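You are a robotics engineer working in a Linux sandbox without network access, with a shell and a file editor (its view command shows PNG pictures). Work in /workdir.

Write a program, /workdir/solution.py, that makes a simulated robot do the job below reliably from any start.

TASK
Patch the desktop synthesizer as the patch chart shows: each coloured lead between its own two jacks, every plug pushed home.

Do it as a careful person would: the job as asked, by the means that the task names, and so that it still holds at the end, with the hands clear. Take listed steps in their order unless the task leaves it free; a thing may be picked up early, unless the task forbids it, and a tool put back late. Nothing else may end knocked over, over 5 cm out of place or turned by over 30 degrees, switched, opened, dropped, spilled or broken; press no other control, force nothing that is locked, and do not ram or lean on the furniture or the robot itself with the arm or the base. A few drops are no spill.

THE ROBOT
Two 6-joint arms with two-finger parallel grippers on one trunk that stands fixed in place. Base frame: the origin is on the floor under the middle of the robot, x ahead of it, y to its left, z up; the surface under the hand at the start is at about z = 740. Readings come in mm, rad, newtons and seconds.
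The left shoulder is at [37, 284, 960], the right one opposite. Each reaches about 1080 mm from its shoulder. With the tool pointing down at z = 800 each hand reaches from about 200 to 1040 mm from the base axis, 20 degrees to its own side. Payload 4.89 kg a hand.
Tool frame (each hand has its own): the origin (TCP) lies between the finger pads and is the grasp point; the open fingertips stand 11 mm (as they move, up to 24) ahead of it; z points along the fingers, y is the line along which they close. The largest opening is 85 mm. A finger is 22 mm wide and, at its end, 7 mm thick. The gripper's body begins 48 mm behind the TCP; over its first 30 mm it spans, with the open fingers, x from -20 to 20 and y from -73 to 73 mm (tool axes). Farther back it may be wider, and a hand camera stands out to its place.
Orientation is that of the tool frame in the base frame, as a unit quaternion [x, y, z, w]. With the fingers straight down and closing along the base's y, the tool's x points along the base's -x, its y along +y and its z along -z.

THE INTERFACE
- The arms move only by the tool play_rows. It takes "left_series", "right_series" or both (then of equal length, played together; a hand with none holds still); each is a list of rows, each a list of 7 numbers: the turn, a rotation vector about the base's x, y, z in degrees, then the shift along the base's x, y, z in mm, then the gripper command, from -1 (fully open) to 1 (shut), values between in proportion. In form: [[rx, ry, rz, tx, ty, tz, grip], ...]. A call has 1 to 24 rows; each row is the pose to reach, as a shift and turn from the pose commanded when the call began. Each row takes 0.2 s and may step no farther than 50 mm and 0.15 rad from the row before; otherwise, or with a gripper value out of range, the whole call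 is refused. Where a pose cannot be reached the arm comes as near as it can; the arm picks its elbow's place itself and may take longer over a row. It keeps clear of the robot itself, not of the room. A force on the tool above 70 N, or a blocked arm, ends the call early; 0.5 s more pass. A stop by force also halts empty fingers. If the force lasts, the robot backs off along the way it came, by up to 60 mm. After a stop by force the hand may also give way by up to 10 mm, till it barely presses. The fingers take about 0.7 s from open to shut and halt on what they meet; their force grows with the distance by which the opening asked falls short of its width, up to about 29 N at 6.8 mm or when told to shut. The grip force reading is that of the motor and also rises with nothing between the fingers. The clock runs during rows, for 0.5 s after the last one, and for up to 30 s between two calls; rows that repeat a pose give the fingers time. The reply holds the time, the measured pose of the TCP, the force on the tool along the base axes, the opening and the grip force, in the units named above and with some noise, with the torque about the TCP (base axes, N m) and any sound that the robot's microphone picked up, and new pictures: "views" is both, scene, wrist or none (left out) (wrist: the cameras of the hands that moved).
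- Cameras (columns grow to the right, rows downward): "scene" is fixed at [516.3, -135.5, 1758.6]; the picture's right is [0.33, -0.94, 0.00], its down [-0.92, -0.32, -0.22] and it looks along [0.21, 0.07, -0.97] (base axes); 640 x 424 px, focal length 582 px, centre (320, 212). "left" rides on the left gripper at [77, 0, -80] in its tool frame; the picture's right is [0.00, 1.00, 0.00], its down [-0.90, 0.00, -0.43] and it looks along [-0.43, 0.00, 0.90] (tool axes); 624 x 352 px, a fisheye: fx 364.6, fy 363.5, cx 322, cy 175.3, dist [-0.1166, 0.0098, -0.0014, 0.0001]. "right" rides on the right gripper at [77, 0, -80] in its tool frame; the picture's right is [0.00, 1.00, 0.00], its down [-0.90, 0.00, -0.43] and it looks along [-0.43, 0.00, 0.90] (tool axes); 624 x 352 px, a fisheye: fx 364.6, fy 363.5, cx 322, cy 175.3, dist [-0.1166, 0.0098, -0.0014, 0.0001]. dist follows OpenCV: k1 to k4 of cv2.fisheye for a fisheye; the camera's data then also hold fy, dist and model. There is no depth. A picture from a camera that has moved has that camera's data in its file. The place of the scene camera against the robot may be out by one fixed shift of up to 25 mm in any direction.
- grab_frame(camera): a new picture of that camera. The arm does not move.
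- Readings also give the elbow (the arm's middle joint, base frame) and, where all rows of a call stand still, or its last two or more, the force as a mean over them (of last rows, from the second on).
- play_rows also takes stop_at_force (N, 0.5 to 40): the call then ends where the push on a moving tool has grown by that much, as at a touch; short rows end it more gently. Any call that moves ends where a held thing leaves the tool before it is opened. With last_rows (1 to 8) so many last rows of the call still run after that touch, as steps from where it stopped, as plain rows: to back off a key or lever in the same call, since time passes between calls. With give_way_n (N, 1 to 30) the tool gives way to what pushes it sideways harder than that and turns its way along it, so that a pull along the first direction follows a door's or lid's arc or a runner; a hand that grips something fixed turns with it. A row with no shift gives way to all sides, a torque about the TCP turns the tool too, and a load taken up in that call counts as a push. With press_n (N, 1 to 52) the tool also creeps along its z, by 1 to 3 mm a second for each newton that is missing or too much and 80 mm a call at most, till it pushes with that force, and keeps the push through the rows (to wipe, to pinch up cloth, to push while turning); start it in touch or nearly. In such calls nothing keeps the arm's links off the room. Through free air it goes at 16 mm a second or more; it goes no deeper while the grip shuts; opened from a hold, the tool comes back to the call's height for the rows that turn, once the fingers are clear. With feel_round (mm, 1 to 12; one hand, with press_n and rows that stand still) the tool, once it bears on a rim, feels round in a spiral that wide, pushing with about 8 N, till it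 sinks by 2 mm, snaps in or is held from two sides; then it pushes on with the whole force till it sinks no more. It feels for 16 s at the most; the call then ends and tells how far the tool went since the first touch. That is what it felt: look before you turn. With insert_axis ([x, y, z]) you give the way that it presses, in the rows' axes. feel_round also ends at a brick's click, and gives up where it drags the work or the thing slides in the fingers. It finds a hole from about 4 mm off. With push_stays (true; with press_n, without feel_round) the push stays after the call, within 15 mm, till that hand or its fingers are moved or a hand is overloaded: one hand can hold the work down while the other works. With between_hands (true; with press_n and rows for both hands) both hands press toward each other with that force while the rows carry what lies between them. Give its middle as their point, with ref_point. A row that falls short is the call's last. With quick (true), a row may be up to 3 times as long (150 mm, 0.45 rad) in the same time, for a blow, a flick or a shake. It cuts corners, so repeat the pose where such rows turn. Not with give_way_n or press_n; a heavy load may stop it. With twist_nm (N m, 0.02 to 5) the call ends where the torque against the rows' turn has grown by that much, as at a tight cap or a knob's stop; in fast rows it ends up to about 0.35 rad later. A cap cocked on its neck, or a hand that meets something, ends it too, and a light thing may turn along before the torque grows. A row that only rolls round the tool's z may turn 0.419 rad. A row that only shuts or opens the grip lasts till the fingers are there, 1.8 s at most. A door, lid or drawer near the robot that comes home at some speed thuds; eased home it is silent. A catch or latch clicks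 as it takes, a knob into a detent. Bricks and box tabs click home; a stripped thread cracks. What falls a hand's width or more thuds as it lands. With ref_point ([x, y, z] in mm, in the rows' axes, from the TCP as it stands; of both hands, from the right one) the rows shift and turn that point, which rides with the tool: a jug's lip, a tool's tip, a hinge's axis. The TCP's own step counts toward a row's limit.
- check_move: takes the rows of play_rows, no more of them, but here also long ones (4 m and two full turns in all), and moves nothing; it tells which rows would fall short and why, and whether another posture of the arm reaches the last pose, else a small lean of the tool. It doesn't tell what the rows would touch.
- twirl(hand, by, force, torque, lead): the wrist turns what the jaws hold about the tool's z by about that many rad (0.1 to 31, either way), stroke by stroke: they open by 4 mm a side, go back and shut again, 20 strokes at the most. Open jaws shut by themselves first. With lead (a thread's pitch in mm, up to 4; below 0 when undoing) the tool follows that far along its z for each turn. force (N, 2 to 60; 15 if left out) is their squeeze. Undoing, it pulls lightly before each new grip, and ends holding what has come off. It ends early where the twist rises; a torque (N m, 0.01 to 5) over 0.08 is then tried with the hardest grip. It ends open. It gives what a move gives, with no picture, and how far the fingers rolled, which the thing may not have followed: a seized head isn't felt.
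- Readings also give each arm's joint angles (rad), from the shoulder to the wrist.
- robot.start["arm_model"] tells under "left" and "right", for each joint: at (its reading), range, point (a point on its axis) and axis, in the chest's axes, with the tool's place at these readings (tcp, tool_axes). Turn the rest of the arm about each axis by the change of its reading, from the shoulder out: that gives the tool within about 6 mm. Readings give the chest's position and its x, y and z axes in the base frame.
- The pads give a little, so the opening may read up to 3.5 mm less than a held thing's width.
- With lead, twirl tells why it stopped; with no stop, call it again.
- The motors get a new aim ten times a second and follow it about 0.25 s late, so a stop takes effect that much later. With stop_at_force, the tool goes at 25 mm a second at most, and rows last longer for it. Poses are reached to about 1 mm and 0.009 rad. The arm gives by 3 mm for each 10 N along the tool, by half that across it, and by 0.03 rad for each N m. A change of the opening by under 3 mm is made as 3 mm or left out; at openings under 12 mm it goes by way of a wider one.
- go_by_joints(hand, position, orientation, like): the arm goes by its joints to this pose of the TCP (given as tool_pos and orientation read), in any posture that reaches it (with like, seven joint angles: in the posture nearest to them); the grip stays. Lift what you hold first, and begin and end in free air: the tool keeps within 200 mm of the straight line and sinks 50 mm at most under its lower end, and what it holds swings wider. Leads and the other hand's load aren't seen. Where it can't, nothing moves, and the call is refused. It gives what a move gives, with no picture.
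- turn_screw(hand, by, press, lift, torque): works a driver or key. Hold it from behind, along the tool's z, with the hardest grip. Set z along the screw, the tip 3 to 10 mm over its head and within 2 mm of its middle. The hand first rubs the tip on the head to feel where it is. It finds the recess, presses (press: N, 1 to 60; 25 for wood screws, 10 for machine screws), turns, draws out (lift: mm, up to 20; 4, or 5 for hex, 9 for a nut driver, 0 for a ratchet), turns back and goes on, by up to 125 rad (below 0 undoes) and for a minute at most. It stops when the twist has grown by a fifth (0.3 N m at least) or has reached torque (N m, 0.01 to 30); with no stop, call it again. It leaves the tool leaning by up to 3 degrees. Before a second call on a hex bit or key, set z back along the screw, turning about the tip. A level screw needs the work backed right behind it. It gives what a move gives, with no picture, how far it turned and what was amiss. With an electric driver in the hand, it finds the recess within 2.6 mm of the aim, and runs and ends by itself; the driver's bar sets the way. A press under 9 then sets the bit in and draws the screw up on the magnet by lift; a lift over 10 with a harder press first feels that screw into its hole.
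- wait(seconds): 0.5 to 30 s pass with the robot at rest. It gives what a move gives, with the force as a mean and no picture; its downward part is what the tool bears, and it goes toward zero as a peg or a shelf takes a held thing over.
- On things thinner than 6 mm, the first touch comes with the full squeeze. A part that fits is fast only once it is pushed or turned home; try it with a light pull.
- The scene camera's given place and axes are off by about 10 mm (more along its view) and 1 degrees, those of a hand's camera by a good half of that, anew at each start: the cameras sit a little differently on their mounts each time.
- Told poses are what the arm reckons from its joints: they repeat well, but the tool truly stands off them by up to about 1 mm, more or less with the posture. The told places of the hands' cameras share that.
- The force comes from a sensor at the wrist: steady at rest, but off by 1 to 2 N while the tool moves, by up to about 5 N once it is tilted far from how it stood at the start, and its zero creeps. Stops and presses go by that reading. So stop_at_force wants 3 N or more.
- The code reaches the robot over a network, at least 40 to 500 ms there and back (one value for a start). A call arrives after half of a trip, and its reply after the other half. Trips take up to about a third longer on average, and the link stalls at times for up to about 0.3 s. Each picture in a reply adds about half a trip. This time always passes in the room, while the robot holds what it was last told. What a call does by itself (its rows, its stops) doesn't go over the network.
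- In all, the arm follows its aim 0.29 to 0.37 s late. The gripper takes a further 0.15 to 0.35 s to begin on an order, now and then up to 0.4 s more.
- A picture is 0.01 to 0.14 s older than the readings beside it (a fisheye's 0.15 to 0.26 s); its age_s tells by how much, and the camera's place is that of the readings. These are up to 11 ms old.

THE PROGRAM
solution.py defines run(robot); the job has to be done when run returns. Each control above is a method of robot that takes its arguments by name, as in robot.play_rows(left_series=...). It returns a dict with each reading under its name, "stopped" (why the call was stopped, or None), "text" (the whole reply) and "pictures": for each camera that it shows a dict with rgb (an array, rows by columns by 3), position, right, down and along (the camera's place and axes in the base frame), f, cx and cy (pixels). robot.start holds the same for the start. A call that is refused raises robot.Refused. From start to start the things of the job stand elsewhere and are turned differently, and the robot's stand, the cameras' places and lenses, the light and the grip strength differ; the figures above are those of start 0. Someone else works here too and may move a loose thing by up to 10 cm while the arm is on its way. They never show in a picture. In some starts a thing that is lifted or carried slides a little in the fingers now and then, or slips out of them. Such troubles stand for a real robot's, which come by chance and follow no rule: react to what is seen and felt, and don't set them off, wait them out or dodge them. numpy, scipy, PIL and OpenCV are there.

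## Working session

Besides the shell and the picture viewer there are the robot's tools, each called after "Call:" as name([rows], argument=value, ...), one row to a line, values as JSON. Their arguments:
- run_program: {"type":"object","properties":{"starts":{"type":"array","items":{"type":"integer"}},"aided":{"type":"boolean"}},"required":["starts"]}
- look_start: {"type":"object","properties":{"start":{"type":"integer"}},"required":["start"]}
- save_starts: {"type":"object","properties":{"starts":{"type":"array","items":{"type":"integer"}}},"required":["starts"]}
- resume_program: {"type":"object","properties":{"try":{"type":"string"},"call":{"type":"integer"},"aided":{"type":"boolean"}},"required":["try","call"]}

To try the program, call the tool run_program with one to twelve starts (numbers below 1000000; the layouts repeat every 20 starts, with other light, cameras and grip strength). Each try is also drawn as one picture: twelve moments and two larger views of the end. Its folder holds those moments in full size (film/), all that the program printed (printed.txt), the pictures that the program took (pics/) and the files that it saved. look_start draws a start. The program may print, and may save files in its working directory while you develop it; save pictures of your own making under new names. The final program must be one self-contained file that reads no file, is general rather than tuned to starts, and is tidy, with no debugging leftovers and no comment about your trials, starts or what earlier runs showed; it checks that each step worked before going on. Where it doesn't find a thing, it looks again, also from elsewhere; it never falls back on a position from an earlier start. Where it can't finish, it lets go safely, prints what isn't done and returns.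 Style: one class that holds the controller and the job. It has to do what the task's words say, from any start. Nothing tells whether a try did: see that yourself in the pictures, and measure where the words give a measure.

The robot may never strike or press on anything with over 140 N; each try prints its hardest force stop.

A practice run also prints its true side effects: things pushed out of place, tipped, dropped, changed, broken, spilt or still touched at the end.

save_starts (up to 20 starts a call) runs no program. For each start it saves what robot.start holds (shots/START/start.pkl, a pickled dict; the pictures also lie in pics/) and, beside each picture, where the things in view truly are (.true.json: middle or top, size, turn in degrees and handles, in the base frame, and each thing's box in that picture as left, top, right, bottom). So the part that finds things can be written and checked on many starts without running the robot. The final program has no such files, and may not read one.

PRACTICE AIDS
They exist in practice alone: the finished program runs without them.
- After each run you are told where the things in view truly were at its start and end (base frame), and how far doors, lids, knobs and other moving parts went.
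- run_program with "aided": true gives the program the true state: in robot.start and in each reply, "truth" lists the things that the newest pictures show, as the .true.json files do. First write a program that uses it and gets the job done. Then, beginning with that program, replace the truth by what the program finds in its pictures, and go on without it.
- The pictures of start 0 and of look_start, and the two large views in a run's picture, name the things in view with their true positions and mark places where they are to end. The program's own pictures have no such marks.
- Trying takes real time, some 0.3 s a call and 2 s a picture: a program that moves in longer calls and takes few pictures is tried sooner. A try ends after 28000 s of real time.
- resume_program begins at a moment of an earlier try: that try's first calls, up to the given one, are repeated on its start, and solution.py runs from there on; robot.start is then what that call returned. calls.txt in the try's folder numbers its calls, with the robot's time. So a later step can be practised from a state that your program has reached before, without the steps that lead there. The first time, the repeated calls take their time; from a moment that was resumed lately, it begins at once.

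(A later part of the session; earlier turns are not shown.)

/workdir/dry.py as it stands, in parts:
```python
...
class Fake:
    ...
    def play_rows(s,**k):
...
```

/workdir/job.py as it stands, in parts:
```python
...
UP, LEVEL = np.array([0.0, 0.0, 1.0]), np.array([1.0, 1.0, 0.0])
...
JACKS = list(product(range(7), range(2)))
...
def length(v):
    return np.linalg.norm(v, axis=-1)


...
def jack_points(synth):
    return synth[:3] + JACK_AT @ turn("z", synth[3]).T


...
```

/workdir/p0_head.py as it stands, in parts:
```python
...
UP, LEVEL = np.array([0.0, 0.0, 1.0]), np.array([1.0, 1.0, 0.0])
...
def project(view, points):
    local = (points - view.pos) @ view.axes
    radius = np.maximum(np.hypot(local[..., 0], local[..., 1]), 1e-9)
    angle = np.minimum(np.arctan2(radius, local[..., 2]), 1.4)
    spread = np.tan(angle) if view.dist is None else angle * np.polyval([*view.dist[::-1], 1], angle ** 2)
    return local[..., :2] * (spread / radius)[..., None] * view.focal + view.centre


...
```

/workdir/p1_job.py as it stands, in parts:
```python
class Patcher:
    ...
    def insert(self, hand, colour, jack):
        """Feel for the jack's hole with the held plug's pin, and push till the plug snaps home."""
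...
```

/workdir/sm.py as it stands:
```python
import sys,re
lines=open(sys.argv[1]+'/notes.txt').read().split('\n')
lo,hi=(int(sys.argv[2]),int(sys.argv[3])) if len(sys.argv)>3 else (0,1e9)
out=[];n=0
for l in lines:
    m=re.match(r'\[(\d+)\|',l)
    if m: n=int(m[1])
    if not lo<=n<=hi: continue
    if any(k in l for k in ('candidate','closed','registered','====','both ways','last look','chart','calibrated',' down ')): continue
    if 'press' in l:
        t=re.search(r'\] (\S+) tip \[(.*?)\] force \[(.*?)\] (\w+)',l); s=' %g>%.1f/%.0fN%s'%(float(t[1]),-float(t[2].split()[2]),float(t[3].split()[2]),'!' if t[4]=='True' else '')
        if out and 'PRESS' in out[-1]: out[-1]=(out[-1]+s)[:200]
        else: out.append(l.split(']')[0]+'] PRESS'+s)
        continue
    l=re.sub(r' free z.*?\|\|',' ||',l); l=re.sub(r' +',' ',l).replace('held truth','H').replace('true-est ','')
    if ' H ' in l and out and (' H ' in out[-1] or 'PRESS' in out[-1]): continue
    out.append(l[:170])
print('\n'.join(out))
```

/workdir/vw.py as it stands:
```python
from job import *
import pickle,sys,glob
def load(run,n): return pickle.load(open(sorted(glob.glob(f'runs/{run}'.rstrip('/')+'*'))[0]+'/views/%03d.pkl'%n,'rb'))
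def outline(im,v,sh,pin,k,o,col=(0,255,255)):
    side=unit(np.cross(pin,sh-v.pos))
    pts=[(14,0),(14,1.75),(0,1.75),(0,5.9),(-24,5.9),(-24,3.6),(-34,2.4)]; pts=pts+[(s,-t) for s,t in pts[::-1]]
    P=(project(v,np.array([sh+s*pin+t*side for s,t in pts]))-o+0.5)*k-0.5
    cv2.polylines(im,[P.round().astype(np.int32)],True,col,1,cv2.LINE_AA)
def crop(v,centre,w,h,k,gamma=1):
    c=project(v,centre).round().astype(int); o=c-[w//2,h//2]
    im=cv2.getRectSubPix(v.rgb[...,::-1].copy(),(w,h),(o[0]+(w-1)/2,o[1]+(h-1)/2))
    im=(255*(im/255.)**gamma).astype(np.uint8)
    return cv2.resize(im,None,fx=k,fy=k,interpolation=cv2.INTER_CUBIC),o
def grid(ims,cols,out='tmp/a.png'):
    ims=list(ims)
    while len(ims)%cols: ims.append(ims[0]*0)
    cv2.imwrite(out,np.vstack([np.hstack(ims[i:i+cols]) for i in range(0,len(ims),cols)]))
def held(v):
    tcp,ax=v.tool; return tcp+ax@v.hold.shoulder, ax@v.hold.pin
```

```bash
cd /workdir && cat p2_dev.py; cat mk.sh; cat pr2.py; for s in 34 39 38; do echo == $s; grep "seat z" runs/018_start$s/notes.txt; done
```

```text
# ---- development hooks ----
import pickle, time, traceback, os
LIMIT=12
np.set_printoptions(precision=2, suppress=True, linewidth=200)
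def fmt(w):
    if isinstance(w, SimpleNamespace):
        if hasattr(w,'score'): return 'mid %s head %.0f el %.1f sc %.2f %s'%(w.middle.round(1),np.degrees(np.arctan2(w.pin[1],w.pin[0]))%360,np.degrees(np.arcsin(w.pin[2])),w.score,w.scores)+(' free z %.1f el %.1f sc %.2f'%(w.free.middle[2],np.degrees(np.arcsin(w.free.pin[2])),w.free.score) if hasattr(w,'free') else '')
        if hasattr(w,'slant'): return '%s slant %s depth %s side_z %.2f cost %.1f'%(w.hand,w.slant,w.depth,w.side[2],w.cost)
        if hasattr(w,'shoulder'): return 'hold %s %.1f'%(w.shoulder.round(1),np.degrees(np.arctan2(w.pin[2],w.pin[0])))
    if isinstance(w,list): return str(np.array(w))
    if isinstance(w,(float,np.floating)): return '%.2f'%w
    return str(w)
class Spy:
    def __init__(s,r): s.r=r; s.start=r.start; s.Refused=r.Refused; s.n=0; s.truth={}; s.clock=0
    def __getattr__(s,name):
        def call(**k):
            rep=getattr(s.r,name)(**k); s.n+=1; s.clock=rep.get('clock',s.clock)
            if rep.get('truth') is not None: s.truth=rep['truth']
            return rep
        return call
class Dev(Patcher):
    def __init__(s,robot):
        super().__init__(Spy(robot)); s.f=open('notes.txt','w'); s.nv=0; os.makedirs('views',exist_ok=True)
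    def note(s,*words):
        if words[0]=='seat' and s.robot.truth:
            h=[h for h in HANDS if s.hold[h]][0]; s.robot.grab_frame(camera=h); T=[x for x in s.robot.truth if 'plug' in x['name']]
            if T: x=min(T,key=lambda x:length(x['centre']-s.pose(h)[0])); words=('  seat z',x['centre'][2],'tilt',x['tilt'])
        t='[%d|%.0f|v%d] '%(s.robot.n,s.robot.clock,s.nv)+' '.join(map(fmt,words))
        p=[w for w in words if isinstance(w,SimpleNamespace) and hasattr(w,'score')]
        T=[x for x in s.robot.truth if 'plug' in x['name']]
        if p and T:
            c=p[0].shoulder-10*p[0].pin; x=min(T,key=lambda x:length(x['centre']-c)); e=c-x['centre']
            t+=' || %s along %.1f side %.1f z %.1f tilt %s'%(x['name'][:3],e@p[0].pin,np.cross(p[0].pin,e)[2],e[2],x['tilt'])
        s.f.write(t+'\n'); s.f.flush()
    def view(s,hand,distance):
        v=super().view(hand,distance); s.nv+=1
        d=SimpleNamespace(**{k:x for k,x in vars(v).items() if k!='told'}); d.hand=hand; d.tool=s.pose(hand); d.truth=s.robot.truth; d.hold=s.hold[hand]; d.synth=s.synth; d.call=s.robot.n; d.opening=s.readings[hand+'_opening']; d.plugged=set(s.plugged); d.chart=s.chart
        pickle.dump(d,open('views/%03d.pkl'%s.nv,'wb')); return v
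    def attempt(s,step,*a):
        try: step(*a)
        except KeyboardInterrupt: raise
        except Exception as e:
            if not isinstance(e,RuntimeError): s.note(traceback.format_exc())
            s.note('TROUBLE',step.__name__,e); s.troubles=getattr(s,'troubles',0)+1; print(str(e)[:50])
            if s.troubles>=LIMIT: raise KeyboardInterrupt('too many')
            return False
        return True
    def play(s,hand,poses,rest=0,picture=False,**o):
        try: r=super().play(hand,poses,rest,picture,**o)
        except RuntimeError as e: s.note('PLAY',e); raise
        if picture and s.hold[hand] is not None:
            T=[x for x in s.robot.truth if 'plug' in x['name']]; tcp,ax=s.pose(hand); h=s.hold[hand]
            if T:
                c=tcp+ax@(h.shoulder-10*h.pin); x=min(T,key=lambda x:length(x['centre']-c))
                s.note('    held truth',x['name'][:3],'true-est',np.array(x['centre'])-c,'tilt',x['tilt'],'yaw',x['yaw'],'est tilt %.1f'%np.degrees(np.arccos(abs((ax@h.pin)[2]))),'open',s.readings[hand+'_opening'])
        return r
    def advance(s,colour):
        pickle.dump({k:getattr(s,k) for k in ('mount','cast','synth','chart','patch','plugged','lying','first_place','opening')},open('state_%d.pkl'%s.robot.n,'wb'))
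        s.note('==== advance',colour)
        return super().advance(colour)
def run(robot):
    d=Dev(robot); t=time.time()
    try: d.work()
    except BaseException: d.note(traceback.format_exc()); print(traceback.format_exc()[-60:])
    print('clock',d.robot.clock,'real',round(time.time()-t))
cat p0_head.py p1_job.py > job.py; cat job.py p2_dev.py > solution.py; python3 -c "import solution"
import sys,re,glob
# usage: pr2.py RUNGLOB [regex on the insert line] ; prints force logs
def blocks(d):
    L=open(d+'/notes.txt').read().split('\n'); out=[];cur=None
    for l in L:
        if ' insert ' in l: cur=[l]; out.append(cur)
        elif '====' in l or 'TROUBLE' in l: cur=None
        elif cur is not None and ('press' in l or 'held truth' in l or 'registered' in l): cur.append(l)
    return out
def parse(l):
    t=re.search(r'press \[(.*?)\] (\S+) tip \[(.*?)\] force \[(.*?)\] (\w+)',l)
    return list(map(float,t[1].split())),float(t[2]),-float(t[3].split()[2]),list(map(float,t[4].split())),t[5]=='True'
if __name__=='__main__':
  for d in sorted(glob.glob(f'runs/{sys.argv[1]}*')):
    for b in blocks(d):
        P=[parse(l) for l in b if 'press' in l]; ok=any(p[4] for p in P)
        if len(sys.argv)>2 and not re.search(sys.argv[2],b[0]+(' OK' if ok else ' FAIL')): continue
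        print(d[5:],b[0][:48],[re.sub(r' +',' ',l.split('true-est')[1])[:42] for l in b if 'held truth' in l][-1:],'OK' if ok else 'FAIL')
        s='';last=None
        for o,g,dep,f,sn in P[:26]:
            s+=(' (%.1f,%.1f)'%(o[0],o[1]) if o!=last else '')+' %.0f>%.1f/%.0f%s'%(g,dep,f[2],'!' if sn else ''); last=o
        print('   ',s)
== 34
[48|156|v22]   seat z 800.00 tilt 1
[50|158|v22]   seat z 800.00 tilt 0
[76|227|v29]   seat z 800.00 tilt 1
[78|229|v29]   seat z 800.00 tilt 0
[116|349|v36]   seat z 800.00 tilt 1
[118|350|v36]   seat z 800.00 tilt 1
[147|426|v43]   seat z 800.00 tilt 0
[149|428|v43]   seat z 800.00 tilt 0
[181|516|v50]   seat z 800.00 tilt 0
[183|517|v50]   seat z 800.00 tilt 0
[233|677|v63]   seat z 800.00 tilt 1
[235|679|v63]   seat z 800.00 tilt 0
[264|762|v71]   seat z 802.00 tilt 2
[266|763|v71]   seat z 802.00 tilt 2
[293|847|v78]   seat z 800.00 tilt 0
[295|848|v78]   seat z 800.00 tilt 0
[325|942|v86]   seat z 800.00 tilt 0
[327|944|v86]   seat z 800.00 tilt 0
[360|1036|v93]   seat z 800.00 tilt 1
[362|1038|v93]   seat z 800.00 tilt 1
== 39
[47|174|v22]   seat z 800.00 tilt 2
[49|176|v22]   seat z 800.00 tilt 1
[76|257|v29]   seat z 800.00 tilt 0
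[78|259|v29]   seat z 800.00 tilt 0
[114|387|v36]   seat z 800.00 tilt 1
[117|391|v36]   seat z 800.00 tilt 1
[148|487|v45]   seat z 800.00 tilt 1
[150|490|v45]   seat z 800.00 tilt 1
[180|579|v54]   seat z 800.00 tilt 2
[182|582|v54]   seat z 800.00 tilt 2
[213|667|v61]   seat z 800.00 tilt 1
[215|670|v61]   seat z 800.00 tilt 1
[242|759|v68]   seat z 800.00 tilt 1
[244|762|v68]   seat z 800.00 tilt 1
[272|852|v75]   seat z 800.00 tilt 1
[274|854|v75]   seat z 800.00 tilt 1
[302|949|v82]   seat z 800.00 tilt 2
[304|951|v82]   seat z 800.00 tilt 1
[381|1132|v91]   seat z 802.00 tilt 1
[383|1134|v91]   seat z 802.00 tilt 2
== 38
[49|158|v22]   seat z 800.00 tilt 0
[52|161|v22]   seat z 800.00 tilt 1
[78|227|v29]   seat z 800.00 tilt 1
[81|230|v29]   seat z 800.00 tilt 1
[115|338|v36]   seat z 800.00 tilt 0
[118|340|v36]   seat z 800.00 tilt 0
[179|513|v53]   seat z 800.00 tilt 2
[181|514|v53]   seat z 800.00 tilt 1
[208|591|v60]   seat z 800.00 tilt 1
[211|594|v60]   seat z 800.00 tilt 1
[294|873|v83]   seat z 800.00 tilt 1
[297|876|v83]   seat z 800.00 tilt 1
[325|946|v90]   seat z 800.00 tilt 0
[328|949|v90]   seat z 800.00 tilt 0
[357|1030|v98]   seat z 800.00 tilt 0
[360|1033|v98]   seat z 800.00 tilt 0
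[403|1160|v111]   seat z 800.00 tilt 0
[405|1162|v111]   seat z 800.00 tilt 0
[435|1248|v119]   seat z 800.00 tilt 0
[438|1250|v119]   seat z 800.00 tilt 0
[473|1340|v126]   seat z 800.00 tilt 0
[476|1343|v126]   seat z 800.00 tilt 0
```

```bash
cd /workdir && python3 pr2.py 018_start34 'yellow \(4'; python3 pr2.py 018_start39 'white'; python3 pr2.py 018_start38 'red'; grep -n -A14 "insert yellow (4" runs/018_start34/notes.txt | cut -c1-200; grep -n -A30 "insert white (5" runs/018_start39/notes.txt | cut -c1-200|tail -40
```

```text
018_start34 [252|729|v70] insert yellow (4, 0) yaw 9.27 [' [ 0.2 -0.37 -0.43] tilt 1 yaw 99.00 est t'] OK
     (-0.2,-0.0) -4>-4.0/0 7>6.0/4 8>6.0/3 11>7.5/8 21>11.4/19 (-0.7,0.1) 21>11.6/19! 26>12.8/26
018_start39 [290|912|v81] insert white (3, 1) yaw -14.26 [' [ 0.36 0.09 -0.28] tilt 7 yaw 76.00 est t'] OK
     (0.1,0.1) -4>-4.2/0 7>4.2/6 8>4.2/6 11>6.9/7 (-0.4,0.1) 11>7.0/7 22>13.7/15! 29>13.7/25
018_start39 [322|1017|v90] insert white (5, 1) yaw -14.26 [' [ 3.11 -0.36 -1.09] tilt 3 yaw -106.00 es'] OK
     (0.7,0.4) -4>-4.1/-0 7>-0.2/11 (-0.7,0.4) 7>-0.2/12 (2.1,0.4) 7>-0.3/11 (-2.1,0.4) 7>-0.7/12 (3.5,0.4) 6>-0.5/11 (0.0,1.7) 7>-0.5/11 (1.4,1.7) 7>-0.3/11 (0.0,-0.9) 7>-0.5/11 (1.4,-0.9) 7>-0.3/12 (-3.5,0.4) 7>-0.3/11 (4.9,0.4) 7>-0.2/10 (-1.4,1.7) 7>-0.7/12 (2.8,1.7) 6>-0.2/11 (-1.4,-0.9) 7>-0.6/12 (2.8,-0.9) 6>-0.2/11 (-4.9,0.4) 7>4.2/6 7>4.3/6 (-4.8,0.9) 7>4.3/6 (-4.8,1.4) 7>4.4/6 11>7.3/5 23>11.8/19! 28>12.2/25
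018_start38 [37|129|v21] insert red (1, 0) yaw -3.59 [' [ 0.64 0.73 -0.93] tilt 1 yaw 88.00 est t'] OK
     (0.2,0.9) -4>-4.0/0 7>4.0/5 8>4.0/6 (-0.2,0.5) 8>4.0/6 (-0.6,0.1) 8>4.1/5 11>7.2/7 22>13.6/14! 29>15.9/23 33>15.8/29
018_start38 [67|203|v28] insert red (0, 0) yaw -3.59 [' [ 0.4 -0.21 -0.5 ] tilt 7 yaw -61.00 est '] OK
     (-0.1,0.8) -4>-4.2/0 7>3.9/5 8>4.1/6 11>7.5/7 22>13.5/15! 29>15.5/23 33>15.5/28
200:[252|729|v70] insert yellow (4, 0) yaw 9.27
201-[252|729|v70]     route 0.00 (1, 0)
202-[256|750|v70]     held truth yel true-est [ 0.2  -0.37 -0.43] tilt 1 yaw 99.00 est tilt 0.2 open 11.60
203-[256|750|v71] registered [ 4  5  7 11 12 13] [-0.03 -0.17  0.17] [ 0.03  0.26 -0.02  0.21 -0.07  0.07 -0.11 -0.06  0.05 -0.12  0.05 -0.38 -0.01 -0.03  0.08]
204-[258|754|v71]   press [-0.17 -0.04  0.  ] -4 tip [0.   0.   3.98] force [ 0.28 -0.29  0.22] False
205-[259|756|v71]   press [-0.17 -0.04  0.  ] 7 tip [ 0.    0.   -5.97] force [-0.13 -0.35  3.97] False
206-[260|757|v71]   press [-0.17 -0.04  0.  ] 7.50 tip [ 0.    0.   -5.97] force [ 0.64 -0.03  2.6 ] False
207-[261|758|v71]   press [-0.17 -0.04  0.  ] 11.00 tip [ 0.    0.   -7.48] force [-0.72 -0.51  8.23] False
208-[262|760|v71]   press [-0.17 -0.04  0.  ] 21.43 tip [  0.     0.   -11.39] force [-1.32  0.29 18.96] False
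209-[263|762|v71]   press [-0.7   0.07  0.  ] 21.43 tip [  0.     0.   -11.59] force [-0.84  1.28 18.8 ] True
210-[264|762|v71]   seat z 802.00 tilt 2
211-[265|763|v71]   press [-0.7   0.07  0.  ] 25.98 tip [  0.     0.   -12.81] force [-0.34  1.65 25.92] False
212-[266|763|v71]   seat z 802.00 tilt 2
213-[271|780|v71] ==== advance yellow
214-[274|788|v74]   candidate yellow mid [ 588.8 -261.9  751.2] head 206 el -20.1 sc 0.88 [0.85 0.89 0.84] || yel along -0.7 side -0.1 z 1.5 tilt 70
281:[322|1017|v90] insert white (5, 1) yaw -14.26
282-[323|1023|v90]     route 0.00 (0, 70)
283-[327|1043|v90]     held truth whi true-est [ 3.11 -0.36 -1.09] tilt 3 yaw -106.00 est tilt 6.0 open 11.70
284-[327|1043|v91] registered [11 12 13] [ 1.27 -0.2  -0.7 ] [ 0.28  0.48 -0.77 -0.16  0.05 -0.2   0.25 -0.04 -0.35]
285-[329|1047|v91]   press [0.72 0.37 0.  ] -4 tip [0.   0.   4.09] force [-0.36  0.08 -0.04] False
286-[330|1049|v91]   press [0.72 0.37 0.  ] 7 tip [0.   0.   0.16] force [-1.51  0.42 11.49] False
287-[333|1054|v91]   press [-0.68  0.37  0.  ] 6.84 tip [0.   0.   0.25] force [-1.58  0.55 11.73] False
288-[336|1059|v91]   press [2.12 0.37 0.  ] 6.75 tip [0.   0.   0.35] force [-1.4   0.39 11.46] False
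289-[339|1064|v91]   press [-2.08  0.37  0.  ] 6.65 tip [0.   0.   0.65] force [-1.61  1.07 11.85] False
290-[342|1069|v91]   press [3.52 0.37 0.  ] 6.35 tip [0.   0.   0.45] force [-1.81  0.96 11.16] False
291-[345|1074|v91]   press [0.02 1.67 0.  ] 6.55 tip [0.   0.   0.45] force [-1.74  0.81 11.28] False
292-[348|1078|v91]   press [1.42 1.67 0.  ] 6.55 tip [0.   0.   0.35] force [-1.58  0.55 10.8 ] False
293-[351|1083|v91]   press [ 0.02 -0.93  0.  ] 6.65 tip [0.   0.   0.45] force [-1.65  0.98 11.11] False
294-[354|1088|v91]   press [ 1.42 -0.93  0.  ] 6.55 tip [0.   0.   0.35] force [-1.67  0.79 12.13] False
295-[357|1093|v91]   press [-3.48  0.37  0.  ] 6.65 tip [0.   0.   0.26] force [-1.58  1.19 11.07] False
296-[360|1098|v91]   press [4.92 0.37 0.  ] 6.74 tip [0.   0.   0.25] force [-1.12  1.1  10.43] False
297-[363|1103|v91]   press [-1.38  1.67  0.  ] 6.75 tip [0.   0.   0.65] force [-1.95  0.59 11.8 ] False
298-[366|1108|v91]   press [2.82 1.67 0.  ] 6.35 tip [0.   0.   0.25] force [-1.59  1.   11.41] False
299-[369|1113|v91]   press [-1.38 -0.93  0.  ] 6.75 tip [0.   0.   0.55] force [-1.18  1.21 11.61] False
300-[372|1118|v91]   press [ 2.82 -0.93  0.  ] 6.45 tip [0.   0.   0.25] force [-1.31  0.93 10.72] False
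301-[375|1123|v91]   press [-4.88  0.37  0.  ] 6.75 tip [ 0.    0.   -4.17] force [-0.15  1.32  5.56] False
302-[376|1124|v91]   press [-4.88  0.37  0.  ] 7.25 tip [ 0.    0.   -4.27] force [0.1  1.36 5.9 ] False
303-[377|1126|v91]   press [-4.84  0.91  0.  ] 7.25 tip [ 0.    0.   -4.27] force [0.15 1.3  5.98] False
304-[378|1128|v91]   press [-4.79  1.43  0.  ] 7.25 tip [ 0.    0.   -4.37] force [-0.84  0.34  6.07] False
305-[379|1130|v91]   press [-4.79  1.43  0.  ] 10.75 tip [ 0.    0.   -7.27] force [-0.95 -0.31  4.62] False
306-[380|1132|v91]   press [-4.79  1.43  0.  ] 23.19 tip [  0.     0.   -11.81] force [ 0.64  0.03 18.58] True
307-[381|1132|v91]   seat z 802.00 tilt 1
308-[382|1134|v91]   press [-4.79  1.43  0.  ] 27.86 tip [  0.     0.   -12.16] force [ 2.28  0.54 25.21] False
309-[383|1134|v91]   seat z 802.00 tilt 2
310-[390|1160|v92] relocated [800.27 -95.76 790.46 -14.26] [800.61 -96.8  790.46 -14.11] 4
311-[393|1169|v95] inspected [ 0  1  2  3  6  7  8  9 10 11] [0 0 0 0 2 3 0 0 0 0 0 0 3 3]
```

```bash
cd /workdir && ls runs/018_start38 runs/018_start38/film; python3 sm.py runs/018_start38 | cut -c1-170 | head -120
```

```text
runs/018_start38:
calls.txt
film
film.png
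notes.txt
pics
printed.txt
solution.py
state_123.pkl
state_156.pkl
state_18.pkl
state_186.pkl
state_216.pkl
state_241.pkl
state_259.pkl
state_302.pkl
state_333.pkl
state_365.pkl
state_380.pkl
state_410.pkl
state_443.pkl
state_57.pkl
state_86.pkl
views

runs/018_start38/film:
00_0s.png
01_39s.png
02_90s.png
03_152s.png
04_227s.png
05_327s.png
06_454s.png
07_640s.png
08_838s.png
09_1035s.png
10_1210s.png
11_1377s.png
[2|5|v1] relocated [825.99 -84.67 790. -3.34] [ 825.86 -102.65 790. -3.96] 14
[8|26|v6] relocated [823.8 -96.86 790.8 -3.27] [825.34 -90.66 790.8 -3.26] 14
[18|58|v15] surveyed {'red': [array([ 733., -329., 746.]), array([ 732., -289., 746.])], 'blue': [array([830., 178., 746.]), array([821., 216., 746.])], 'yellow': [array(
[24|84|v20] examined red mid [ 733.2 -328.7 745.9] head 181 el 0.0 sc 0.89 [0.87 0.87] || red along -1.2 side 0.7 z -0.1 tilt 90
[24|84|v20] grasp right slant 39 depth 5 side_z 0.00 cost -6.8
[29|96|v21] place [ 786.5 -200.99 795.88] 120 bare 1.00 rating 0.89 beyond -60.14
[29|96|v21] route 0.00 (0, 0)
[37|129|v21] insert red (1, 0) yaw -3.59
[37|129|v21] route 0.00 (0, 0)
[40|146|v21] H red [ 0.64 0.73 -0.93] tilt 1 yaw 88.00 est tilt 0.1 open 11.70
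[42|149|v22] PRESS -4>-4.0/0N 7>4.0/5N 7.5>4.0/6N 7.5>4.0/6N 7.5>4.1/5N 11>7.2/7N 22.37>13.6/14N!
[49|158|v22] seat z 800.00 tilt 0
[50|160|v22] PRESS 29.47>15.9/23N 32.97>15.8/29N
[52|161|v22] seat z 800.00 tilt 1
[62|192|v27] examined red mid [ 749.2 -175.4 795.9] head 190 el 0.0 sc 0.89 [0.88 0.86] || red along -0.1 side 0.8 z -0.1 tilt 90
[62|192|v27] grasp right slant 33 depth 5 side_z 0.00 cost -4.3
[67|203|v28] insert red (0, 0) yaw -3.59
[67|203|v28] route 0.00 (1, 0)
[71|217|v28] H red [ 0.4 -0.21 -0.5 ] tilt 7 yaw -61.00 est tilt 5.9 open 11.70
[73|221|v29] PRESS -4>-4.2/0N 7>3.9/5N 7.5>4.1/6N 11>7.5/7N 22.32>13.5/15N!
[78|227|v29] seat z 800.00 tilt 1
[79|228|v29] PRESS 29.2>15.5/23N 32.7>15.5/28N
[81|230|v29] seat z 800.00 tilt 1
[92|265|v34] examined green mid [741.3 163.5 745.9] head 194 el 0.0 sc 0.89 [0.87 0.88] || gre along -1.4 side 0.4 z -0.1 tilt 89
[92|265|v34] grasp left slant 39 depth 5 side_z 0.00 cost -6.0
[97|276|v35] place [778.11 -95.25 795.88] 300 bare 1.00 rating 0.89 beyond -159.75
[97|276|v35] route 0.00 (0, 0)
[105|314|v35] insert green (5, 0) yaw -3.59
[105|314|v35] route 0.00 (0, 0)
[108|328|v35] H gre [-0.56 -0.63 -0.85] tilt 0 yaw 89.00 est tilt 0.0 open 11.70
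[110|332|v36] PRESS -4>-4.1/-0N 7>3.9/4N 7.5>3.9/5N 11>7.5/6N 22.77>13.9/13N!
[115|338|v36] seat z 800.00 tilt 0
[116|339|v36] PRESS 30.32>16.6/22N 33.82>16.6/27N
[118|340|v36] seat z 800.00 tilt 0
[131|387|v43] examined green mid [ 795.2 -107.5 795.9] head 269 el 0.0 sc 0.76 [0.74 0.75] || gre along -0.5 side -0.9 z -0.1 tilt 90
[131|387|v43] grasp right slant 45 depth 5 side_z 0.00 cost -6.5
[137|402|v44] insert green (4, 1) yaw -3.59
[138|407|v44] route 0.00 (1, 0)
[142|417|v44] H gre [-0.91 0.77 -5.59] tilt 4 yaw -133.00 est tilt 0.4 open 11.70
[144|420|v45] PRESS -4>-5.7/4N
[145|422|v45] TROUBLE advance the green plug didn't go into its jack
[145|422|v45] place [ 699.43 -390.91 745.9 ] 240 bare 1.00 rating 1.00 beyond -14.83
[146|426|v45] route 0.00 (1, 0)
[156|454|v46] relocated [823.02 -98.07 789.98 -3.59] [824.11 -97.06 789.98 -3.27] 11
[162|475|v51] examined green mid [ 701.9 -384.9 748.3] head 235 el -15.8 sc 0.89 [0.88 0.87] || gre along 0.0 side 0.9 z -0.2 tilt 74
[162|475|v51] grasp right slant 50 depth 8 side_z 0.00 cost -9.2
[167|487|v52] insert green (4, 1) yaw -3.27
[167|487|v52] route 0.00 (1, 0)
[171|502|v52] H gre [ 0.69 0.1 -0.03] tilt 2 yaw -104.00 est tilt 0.3 open 11.70
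[173|505|v53] PRESS -4>-4.0/0N 7>4.5/6N 7.5>4.5/6N 7.5>5.0/7N 11>7.8/6N 22.52>14.3/15N!
[179|513|v53] seat z 800.00 tilt 2
[180|514|v53] PRESS 29.29>14.2/28N
[181|514|v53] seat z 800.00 tilt 1
[192|551|v58] examined blue mid [817.9 216.3 745.9] head 194 el 0.0 sc 0.80 [0.78 0.78] || blu along -0.9 side 0.4 z -0.1 tilt 90
[192|551|v58] grasp left slant 27 depth 5 side_z 0.00 cost -2.5
[197|562|v59] insert blue (3, 0) yaw -23.27
[197|562|v59] route 0.00 (0, 70)
[201|581|v59] H blu [-0.24 -0.12 -0.65] tilt 13 yaw 66.00 est tilt 12.4 open 11.70
[203|585|v60] PRESS -4>-3.4/-1N 7>4.2/4N 7.5>4.5/5N 11>7.9/5N 23.19>14.2/15N!
[208|591|v60] seat z 800.00 tilt 1
[209|593|v60] PRESS 30.11>16.9/22N 33.61>16.8/27N
[211|594|v60] seat z 800.00 tilt 1
[221|632|v65] examined blue mid [775.5 76. 753.5] head 177 el -19.4 sc 0.91 [0.89 0.89] || blu along -1.6 side 0.8 z 2.8 tilt 68
[221|632|v65] grasp left slant 80 depth 8 side_z 0.00 cost -9.5
[227|650|v65] place [778.76 160.95 745.9 ] 210 bare 1.00 rating 0.81 beyond 9.48
[228|660|v65] route 0.00 (0, 0)
[231|675|v65] PLAY a move fell short (None)
[231|675|v65] TROUBLE advance a move fell short (None)
[231|675|v65] TROUBLE lay_down there is no free place for the blue plug
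[231|675|v65] route 0.00 (0, 0)
[241|716|v66] relocated [824.11 -97.06 789.98 -3.27] [823.61 -96.66 789.98 -3.34] 9
[247|737|v72] examined blue mid [812.5 19.5 807. ] head 141 el -31.2 sc 0.85 [0.89 0.77] || blu along -1.3 side 0.2 z 1.9 tilt 57
[247|737|v72] grasp left slant 39 depth 6.5 side_z 0.00 cost -3.7
[255|756|v73] TROUBLE advance the fingers didn't close on the blue plug alone
[259|764|v74] relocated [823.61 -96.66 789.98 -3.34] [823.78 -97. 789.98 -3.32] 9
[266|789|v81] examined blue mid [812.6 -96.5 809.1] head 341 el -87.9 sc 0.76 [0.69 0.8 ] || blu along -1.0 side -0.0 z 1.1 tilt 0
[266|789|v81] grasp left slant 50 depth 8 side_z 0.01 cost -8.9
[272|803|v82] place [717. 134.57 745.9 ] 210 bare 1.00 rating 0.89 beyond -0.42
[273|812|v82] route 0.00 (0, 0)
[281|843|v82] insert blue (3, 0) yaw -33.32
[281|843|v82] route 0.00 (0, 70)
[284|859|v82] H blu [-1.4 -0.1 -1.44] tilt 2 yaw 65.00 est tilt 0.2 open 11.70
[286|863|v83] PRESS -4>-3.8/-0N 7>3.7/8N 7.5>3.7/5N 7.5>4.6/6N 11>7.7/6N 11>7.8/5N 11>7.7/6N 22.82>13.9/14N!
[294|873|v83] seat z 800.00 tilt 1
[295|874|v83] PRESS 29.97>14.0/25N 33.47>14.7/29N
[297|876|v83] seat z 800.00 tilt 1
[307|908|v88] examined blue mid [727.1 135.9 745.9] head 140 el 0.0 sc 0.82 [0.76 0.86] || blu along -1.0 side 0.2 z -0.1 tilt 90
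[307|908|v88] grasp left slant 27 depth 5 side_z 0.00 cost -3.2
[313|921|v89] insert blue (0, 1) yaw -3.32
[314|928|v89] route 0.00 (1, 0)
[318|937|v89] H blu [-0.52 -0.63 -1.55] tilt 13 yaw -115.00 est tilt 12.0 open 11.70
[320|940|v90] PRESS -4>-3.7/-1N 7>4.3/4N 7.5>4.4/5N 11>8.3/6N 22.69>14.3/15N!
[325|946|v90] seat z 800.00 tilt 0
[326|948|v90] PRESS 29.47>17.4/22N 32.97>17.5/29N
[328|949|v90] seat z 800.00 tilt 0
[340|988|v96] examined yellow mid [ 825.1 -409.8 745.9] head 160 el 0.0 sc 0.86 [0.88 0.8 ] || yel along -1.6 side 0.7 z -0.1 tilt 90
[340|988|v96] grasp right slant 27 depth 5 side_z 0.00 cost -3.1
[345|999|v97] insert yellow (4, 0) yaw -3.32
[345|999|v97] route 0.00 (0, 70)
[349|1019|v97] H yel [-0.73 -0.01 -1.62] tilt 12 yaw 88.00 est tilt 12.1 open 11.70
[351|1023|v98] PRESS -4>-3.9/-1N 7>5.2/2N 7.5>5.3/2N 7.5>5.3/2N 11>6.5/6N 22.49>12.9/17N!
[357|1030|v98] seat z 800.00 tilt 0
[358|1032|v98] PRESS 28.09>16.8/20N 32.12>16.8/27N
[360|1033|v98] seat z 800.00 tilt 0
[370|1069|v103] examined yellow mid [ 725.8 -278.5 745.9] head 193 el 0.0 sc 0.88 [0.86 0.87] || yel along -0.9 side 0.1 z -0.1 tilt 90
[370|1069|v103] grasp right slant 10 depth 2.5 side_z 0.26 cost 30.3
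[375|1081|v104] place [ 718.3 -361.34 745.9 ] 180 bare 1.00 rating 0.96 beyond -9.03
[375|1081|v104] route 0.00 (0, 0)
[385|1112|v109] examined yellow mid [ 725. -357.4 745.9] head 226 el 0.0 sc 0.86 [0.84 0.86] || yel along 0.2 side -0.4 z -0.1 tilt 90
[385|1112|v109] grasp right slant 39 depth 5 side_z 0.00 cost -6.8
[391|1126|v110] insert yellow (1, 1) yaw -3.32
[392|1132|v110] route 0.00 (0, 70)
[396|1151|v110] H yel [ 0.82 -0.03 0.01] tilt 1 yaw -19.00 est tilt 0.1 open 11.70
[398|1154|v111] PRESS -4>-3.8/-0N 7>4.4/5N 7.5>4.6/5N 11>7.8/5N 23.32>14.3/16N!
[403|1160|v111] seat z 800.00 tilt 0
[404|1162|v111] PRESS 29.5>15.2/25N
[405|1162|v111] seat z 800.00 tilt 0
[417|1203|v117] examined white mid [690.8 248.9 745.9] head 160 el 0.0 sc 0.85 [0.84 0.83] || whi along -1.9 side -0.3 z -0.1 tilt 90
[417|1203|v117] grasp left slant 45 depth 5 side_z 0.00 cost -7.6
[422|1214|v118] insert white (3, 1) yaw -3.32
```

```bash
cd /workdir && cat > t20.py <<'E'
import sys,pickle,glob,numpy as np
from job import *
# z history of seated plugs
for d in sorted(glob.glob(f'runs/{sys.argv[1]}*')):
    last={}
    for f in sorted(glob.glob(d+'/views/*.pkl')):
        v=pickle.load(open(f,'rb'))
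        if v.synth is None: continue
        m=jack_points(v.synth)
        for x in v.truth:
            if 'plug' in x['name']:
                c=np.array(x['centre']); j=length((m-c)*LEVEL).argmin()
                if j in v.plugged and length((m[j]-c)*LEVEL)<6:
                    if last.get(j,800)!=c[2]: print(d[5:],f[-7:-4],'call',v.call,x['name'],JACKS[j],c[2],x['tilt'])
                    last[j]=c[2]
E
python3 t20.py 018; python3 t20.py 017
```

```text
018_start34 072 call 272 yellow mini plug (4, 0) 802.0 2
018_start34 093 call 348 yellow mini plug (4, 0) 803.0 2
018_start36 054 call 164 green mini plug (5, 0) 801.0 1
018_start36 078 call 231 green mini plug (5, 0) 800.0 1
018_start38 074 call 259 red mini plug (0, 0) 801.0 1
018_start39 092 call 390 white mini plug (5, 1) 802.0 2
017_start22 063 call 264 blue mini plug (3, 0) 802.0 1
017_start26 068 call 238 yellow mini plug (4, 0) 802.0 2
017_start28 060 call 152 red mini plug (0, 0) 801.0 1
017_start28 094 call 313 blue mini plug (3, 0) 802.0 2
017_start28 111 call 381 blue mini plug (3, 0) 800.0 0
017_start29 023 call 56 red mini plug (1, 0) 801.0 1
017_start29 036 call 99 red mini plug (1, 0) 800.0 1
017_start31 091 call 356 white mini plug (5, 1) 802.0 1
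017_start33 103 call 376 white mini plug (3, 1) 801.0 1
```

```bash
cd /workdir && sed -n 258,270p runs/018_start34/calls.txt | cut -c1-220; sed -n 378,386p runs/018_start39/calls.txt | cut -c1-220; grep -n "grasp" runs/018_start34/notes.txt | cut -c1-120;  grep -n "grasp\|closed" runs/018_start39/notes.txt | tail -4| cut -c1-160
```

```text
258 753.7 s play_rows
259 755.5 s play_rows
260 756.9 s play_rows
261 758.3 s play_rows
262 760.1 s play_rows
263 761.5 s play_rows
264 761.6 s grab_frame
265 763.2 s play_rows
266 763.3 s grab_frame
267 765.0 s play_rows
268 767.4 s play_rows
269 768.8 s play_rows
270 774.9 s play_rows
378 1127.9 s play_rows
379 1129.5 s play_rows
380 1131.8 s play_rows
381 1132.2 s grab_frame
382 1134.2 s play_rows
383 1134.7 s grab_frame
384 1136.8 s play_rows
385 1139.0 s play_rows
386 1140.7 s play_rows
39:[24|83|v20] grasp right slant 50 depth 5 side_z 0.00 cost -7.8
67:[60|189|v27] grasp right slant 33 depth 5 side_z 0.00 cost -2.1
88:[89|264|v34] grasp left slant 45 depth 5 side_z 0.00 cost -7.1
116:[129|388|v41] grasp right slant 39 depth 5 side_z 0.00 cost -3.5
137:[160|462|v48] grasp left slant 33 depth 5 side_z 0.00 cost -5.5
159:[193|551|v55] grasp left slant 10 depth 3.5 side_z 0.00 cost 25.4
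170:[215|632|v61] grasp left slant 39 depth 5 side_z 0.00 cost -6.1
196:[247|718|v69] grasp right slant 50 depth 5 side_z 0.00 cost -7.8
222:[276|798|v76] grasp right slant 39 depth 8 side_z 0.00 cost -5.4
248:[307|891|v84] grasp left slant 45 depth 5 side_z 0.00 cost -7.4
275:[337|977|v91] grasp left slant 50 depth 8 side_z 0.00 cost -9.1
249:[285|898|v80] grasp left slant 33 depth 5 side_z 0.00 cost -5.5
252:[289|910|v81] closed 11.70 hold [ 8.7 -0.  31.5] 32.9 hold [ 8.9  0.  31.2] 33.0
277:[316|998|v89] grasp left slant 33 depth 8 side_z 0.00 cost -6.3
280:[321|1015|v90] closed 11.70 hold [10.3  0.  28.8] 33.0 hold [10.5  0.  28.7] 33.0
```

```bash
cd /workdir && cat tmp/v.py; python3 tmp/v.py 018_start34 71 2>&1 | tail -2
```

```text
import sys; sys.path.insert(0,'.')
from vw import *
run=sys.argv[1]; ims=[]
for n in map(int,sys.argv[2:]):
    v=load(run,n); im=v.rgb[...,::-1].copy()
    for p in project(v,jack_points(v.synth)):
        if np.all(abs(p)<2000): cv2.circle(im,tuple(p.round().astype(int)),2,(255,0,255),-1)
    cv2.putText(im,str(n),(5,20),0,0.7,(0,255,255),2); ims.append(im)
grid(ims,2)
```

```bash
cd /workdir && cat > tmp/x1.py <<'E'
import numpy as np, cv2
from scipy.spatial.transform import Rotation
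def run(robot):
    s=robot.start
    r=robot.wait(seconds=0.5)
    hand=min(('left','right'),key=lambda h:r[h+'_tool_pos'][2])
    def z(tag,r):
        g=robot.grab_frame(camera=hand)
        cv2.imwrite(tag+'.png',g['pictures'][hand]['rgb'][...,::-1])
        p=np.array(r[hand+'_tool_pos'])
        x=min([x for x in g['truth'] if 'plug' in x['name']],key=lambda x:np.linalg.norm(np.array(x['centre'])-p))
        print(tag,np.round(p,1),r.get(hand+'_mean force'),r[hand+'_ft_torque'],r[hand+'_opening'],x['centre'],x['tilt'],'snap' in r['text'])
    def mv(d,g,n=3): return robot.play_rows(**{hand+'_series':[[0,0,0,*d,g]]*n})
    z('a',r)
    z('b',mv([0,0,-3],1)); z('c',mv([0,0,-3],1))
    z('d',mv([0,0,20],1,4))
    z('e',mv([0,0,0],0.56,4))
    z('f',mv([0,0,2.5],0.56,4))
    z('g',mv([0,0,0],1,4))
    for k in range(4): z('h%d'%k,mv([0,0,-4],1))
E
cp tmp/x1.py solution.py
```

```text
(no output)
```

Call:
resume_program(try="018_start34", call=265, aided=true)

```text
start 34: the program ran to its end; ended at 782 s after 22 calls; force stops 0; side effects: synth yellow lead b is still touched; synth green lead is still touched; picture: runs/019_start34/film.png
truly, at the start (base frame, mm): red synth lead middle [831.0, -348.0, 743.0]; red mini plug middle [737.0, -273.0, 746.0], turned 61.0 degrees; red mini plug middle [718.0, -308.0, 746.0], turned 61.0 degrees; blue synth lead middle [847.0, 207.0, 742.0]; blue mini plug middle [727.0, 214.0, 746.0], turned 96.0 degrees; blue mini plug middle [731.0, 175.0, 746.0], turned 96.0 degrees; yellow synth lead middle [681.0, -320.0, 742.0]; yellow mini plug middle [564.0, -297.0, 746.0], turned 88.0 degrees; yellow mini plug middle [563.0, -337.0, 746.0], turned 88.0 degrees; green synth lead middle [719.0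, 149.0, 746.0]; green mini plug middle [624.0, 209.0, 746.0], turned 55.0 degrees; green mini plug middle [601.0, 177.0, 746.0], turned 55.0 degrees; white synth lead middle [731.0, 331.0, 742.0]; white mini plug middle [613.0, 350.0, 746.0], turned 90.0 degrees; white mini plug middle [613.0, 310.0, 746.0], turned 90.0 degrees; valve middle [631.0, 470.0, 791.0], turned -90.0 degrees
truly, at the end (base frame, mm): red synth lead middle [709.0, 5.0, 829.0]; red mini plug middle [646.0, 66.0, 800.0], turned -25.0 degrees; red mini plug middle [653.0, 24.0, 800.0], turned 95.0 degrees; blue synth lead middle [700.0, 14.0, 843.0]; blue mini plug middle [599.0, 58.0, 800.0], turned 24.0 degrees; blue mini plug middle [666.0, -59.0, 800.0], turned 74.0 degrees; yellow synth lead middle [710.0, -183.0, 811.0]; yellow mini plug middle [590.0, -263.0, 749.0], turned 57.0 degrees; yellow mini plug middle [673.0, -100.0, 802.0], turned 98.0 degrees; green synth lead middle [701.0, -89.0, 811.0]; green mini plug middle [679.0, -142.0, 800.0], turned 109.0 degrees; green mini plug middle [625.0, -108.0, 800.0], turned 112.0 degrees; white synth lead middle [731.0, 331.0, 742.0]; white mini plug middle [613.0, 350.0, 746.0], turned 90.0 degrees; white mini plug middle [613.0, 310.0, 746.0], turned 90.0 degrees; desktop synthesizer middle [678.0, -57.0, 772.0], turned -81.0 degrees
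a [ 653.3 -102.5  817.7] [-0.65, 0.08, 26.16] [0.22, -0.42, 0.22] 11.6 [672.0, -99.0, 802.0] 2 False
b [ 653.2 -102.5  815.6] [-0.68, 0.22, 26.9] [0.18, -0.49, 0.18] 11.6 [672.0, -99.0, 802.0] 2 False
c [ 653.1 -102.5  815.4] [-1.31, -0.07, 32.58] [0.17, -0.46, 0.16] 11.6 [672.0, -99.0, 802.0] 2 False
d [ 653.5 -102.8  817.4] [3.21, 1.57, -2.49] [0.26, -0.04, 0.2] 11.6 [672.0, -100.0, 803.0] 1 False
e [ 653.5 -102.8  817.4] [-0.19, -1.44, 0.56] [0.18, -0.02, 0.14] 18.8 [672.0, -100.0, 803.0] 1 False
f [ 652.5 -103.1  821.9] [-0.03, -1.41, 0.3] [0.14, -0.01, 0.12] 18.8 [672.0, -100.0, 803.0] 1 False
g [ 652.5 -103.   821.9] [0.02, -1.12, 0.38] [0.18, 0.01, 0.16] 11.6 [673.0, -100.0, 803.0] 1 False
h0 [ 652.3 -103.2  821.7] [-1.65, 0.18, 8.01] [0.21, -0.11, 0.16] 11.6 [672.0, -100.0, 803.0] 1 False
h1 [ 652.4 -103.1  821.3] [-1.38, -1.62, 14.24] [0.16, -0.3, 0.13] 11.6 [673.0, -100.0, 803.0] 1 False
h2 [ 652.7 -103.   820.5] [-1.97, -2.21, 19.79] [0.15, -0.32, 0.15] 11.6 [673.0, -100.0, 802.0] 1 False
h3 [ 653.5 -103.   819.6] [-2.21, -0.29, 25.8] [0.23, -0.53, 0.22] 11.6 [673.0, -100.0, 802.0] 2 False
```

```bash
cd /workdir && ls runs/019_start34 runs/019_start34/film; python3 -c "
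import cv2,numpy as np
a=cv2.imread('runs/019_start34/a.png');b=cv2.imread('runs/019_start34/f.png')
import pickle
v=pickle.load(open('runs/018_start34/views/071.pkl','rb')).rgb[...,::-1]
w=pickle.load(open('runs/018_start34/views/093.pkl','rb')).rgb[...,::-1]
cv2.imwrite('tmp/a.png',cv2.resize(np.vstack([np.hstack([a,b]),np.hstack([v,w])]),None,fx=1.4,fy=1.4))"
```

```text
runs/019_start34:
a.png
b.png
c.png
calls.txt
d.png
e.png
f.png
film
film.png
g.png
h0.png
h1.png
h2.png
h3.png
pics
printed.txt
solution.py

runs/019_start34/film:
00_0s.png
01_25s.png
02_59s.png
03_111s.png
04_143s.png
05_186s.png
06_231s.png
07_294s.png
08_365s.png
09_511s.png
10_634s.png
11_782s.png
```

View /workdir/tmp/a.png

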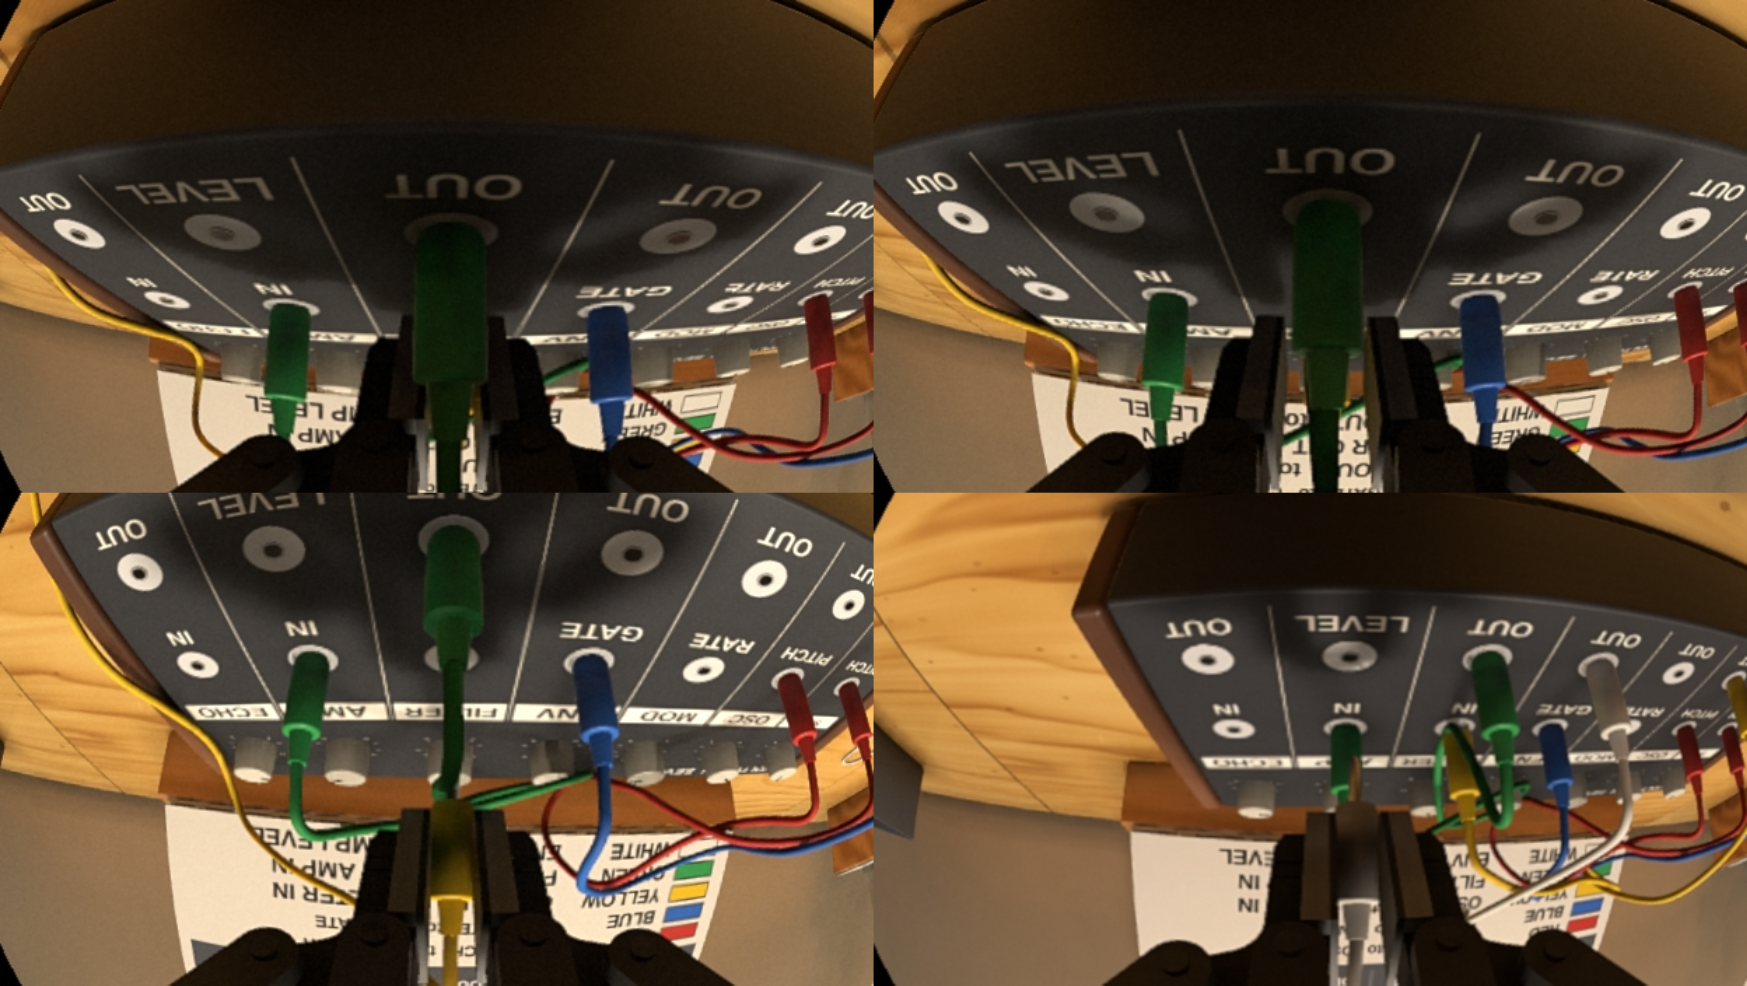

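```bash
cd /workdir && cat > tmp/crop.py <<'E'
import sys; sys.path.insert(0,'.')
from vw import *
# usage: crop.py run:jack:n,n,n ...
rows=[]
for a in sys.argv[1:]:
    run,j,ns=a.split(':'); ims=[]
    for n in map(int,ns.split(',')):
        v=load(run,n); p=project(v,jack_points(v.synth)[int(j)]+12*UP)
        s=3.2*150/length(jack_points(v.synth)[int(j)]-v.pos)
        k=3*1.0/ (s/3.2)
        k=min(k,5)
        M=np.array([[k,0,160-k*p[0]],[0,k,160-k*p[1]]],float)
        im=cv2.warpAffine(v.rgb[...,::-1].copy(),M,(320,320),flags=cv2.INTER_CUBIC)
        im=np.clip((im/255.)**0.7*255,0,255).astype(np.uint8)
        cv2.putText(im,run[4:]+' '+str(n),(5,20),0,0.6,(0,255,255),2); ims.append(im)
    while len(ims)<5: ims.append(np.zeros((320,320,3),np.uint8))
    rows.append(np.hstack(ims))
cv2.imwrite('tmp/a.png',np.vstack(rows))
E
for r in 018_start39 017_start22 017_start26 017_start28 017_start31; do echo $r; ls runs/$r/views | tail -1; grep " insert " runs/$r/notes.txt | cut -c1-50 | tr '\n' ';'; echo; done
```

```text
018_start39
095.pkl
[37|146|v21] insert red (1, 0) yaw -14.26;[64|225|v28] insert red (0, 0) yaw -14.26;[104|358|v35] insert green (5, 0) yaw -14.26;[136|458|v44] insert green (4, 1) yaw -14.26;[168|548|v53] insert blue (3, 0) yaw -44.26;[198|634|v60] insert blue (0, 1) yaw -14.26;[231|725|v67] insert yellow (4, 0) yaw -14.26;[260|816|v74] insert yellow (1, 1) yaw -14.26;[290|912|v81] insert white (3, 1) yaw -14.26;[322|1017|v90] insert white (5, 1) yaw -14.26;
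017_start22
108.pkl
[37|121|v21] insert red (1, 0) yaw 9.41;[63|188|v28] insert red (0, 0) yaw 9.41;[141|331|v36] insert red (0, 0) yaw 9.41;[176|442|v43] insert green (5, 0) yaw 9.41;[205|518|v52] insert green (4, 1) yaw 9.41;[245|641|v61] insert blue (3, 0) yaw -20.59;[276|734|v70] insert blue (0, 1) yaw 9.41;[314|857|v79] insert yellow (4, 0) yaw 9.41;[343|939|v88] insert yellow (1, 1) yaw 9.41;[374|1032|v96] insert white (3, 1) yaw 9.41;[400|1113|v103] insert white (5, 1) yaw 9.41;
017_start26
092.pkl
[37|132|v21] insert red (1, 0) yaw -2.67;[61|201|v28] insert red (0, 0) yaw -2.67;[97|318|v35] insert green (5, 0) yaw -2.67;[124|396|v42] insert green (4, 1) yaw -2.67;[155|484|v51] insert blue (3, 0) yaw -32.67;[186|575|v58] insert blue (0, 1) yaw -2.67;[219|670|v66] insert yellow (4, 0) yaw -2.67;[248|755|v73] insert yellow (1, 1) yaw -2.67;[276|842|v80] insert white (3, 1) yaw -2.67;[304|932|v87] insert white (5, 1) yaw -2.67;
017_start28
174.pkl
[37|131|v21] insert red (1, 0) yaw 8.39;[105|342|v51] insert red (1, 0) yaw 8.39;[131|406|v58] insert red (0, 0) yaw 8.39;[172|526|v65] insert green (5, 0) yaw 8.39;[218|667|v78] insert green (5, 0) yaw 8.39;[245|733|v85] insert green (4, 1) yaw 8.39;[276|809|v92] insert blue (3, 0) yaw -11.61;[350|1018|v109] insert blue (3, 0) yaw 18.39;[393|1116|v118] insert blue (0, 1) yaw 8.39;[423|1188|v126] insert yellow (4, 0) yaw 8.39;[469|1337|v135] insert yellow (4, 0) yaw 8.39;[497|1410|v142] insert yellow (1, 1) yaw 8.39;[540|1543|v151] insert white (3, 1) yaw 8.39;[570|1624|v160] insert white (5, 1) yaw 8.39;[598|1727|v169] insert white (5, 1) yaw 8.39;
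017_start31
094.pkl
[37|136|v21] insert red (1, 0) yaw 0.87;[63|210|v28] insert red (0, 0) yaw 0.87;[100|334|v35] insert green (5, 0) yaw 0.87;[128|415|v44] insert green (4, 1) yaw 0.87;[158|500|v53] insert blue (3, 0) yaw -29.13;[186|586|v60] insert blue (0, 1) yaw 0.87;[228|731|v68] insert yellow (4, 0) yaw 0.87;[254|813|v75] insert yellow (1, 1) yaw 0.87;[281|906|v82] insert white (3, 1) yaw 0.87;[309|997|v89] insert white (5, 1) yaw 0.87;
```

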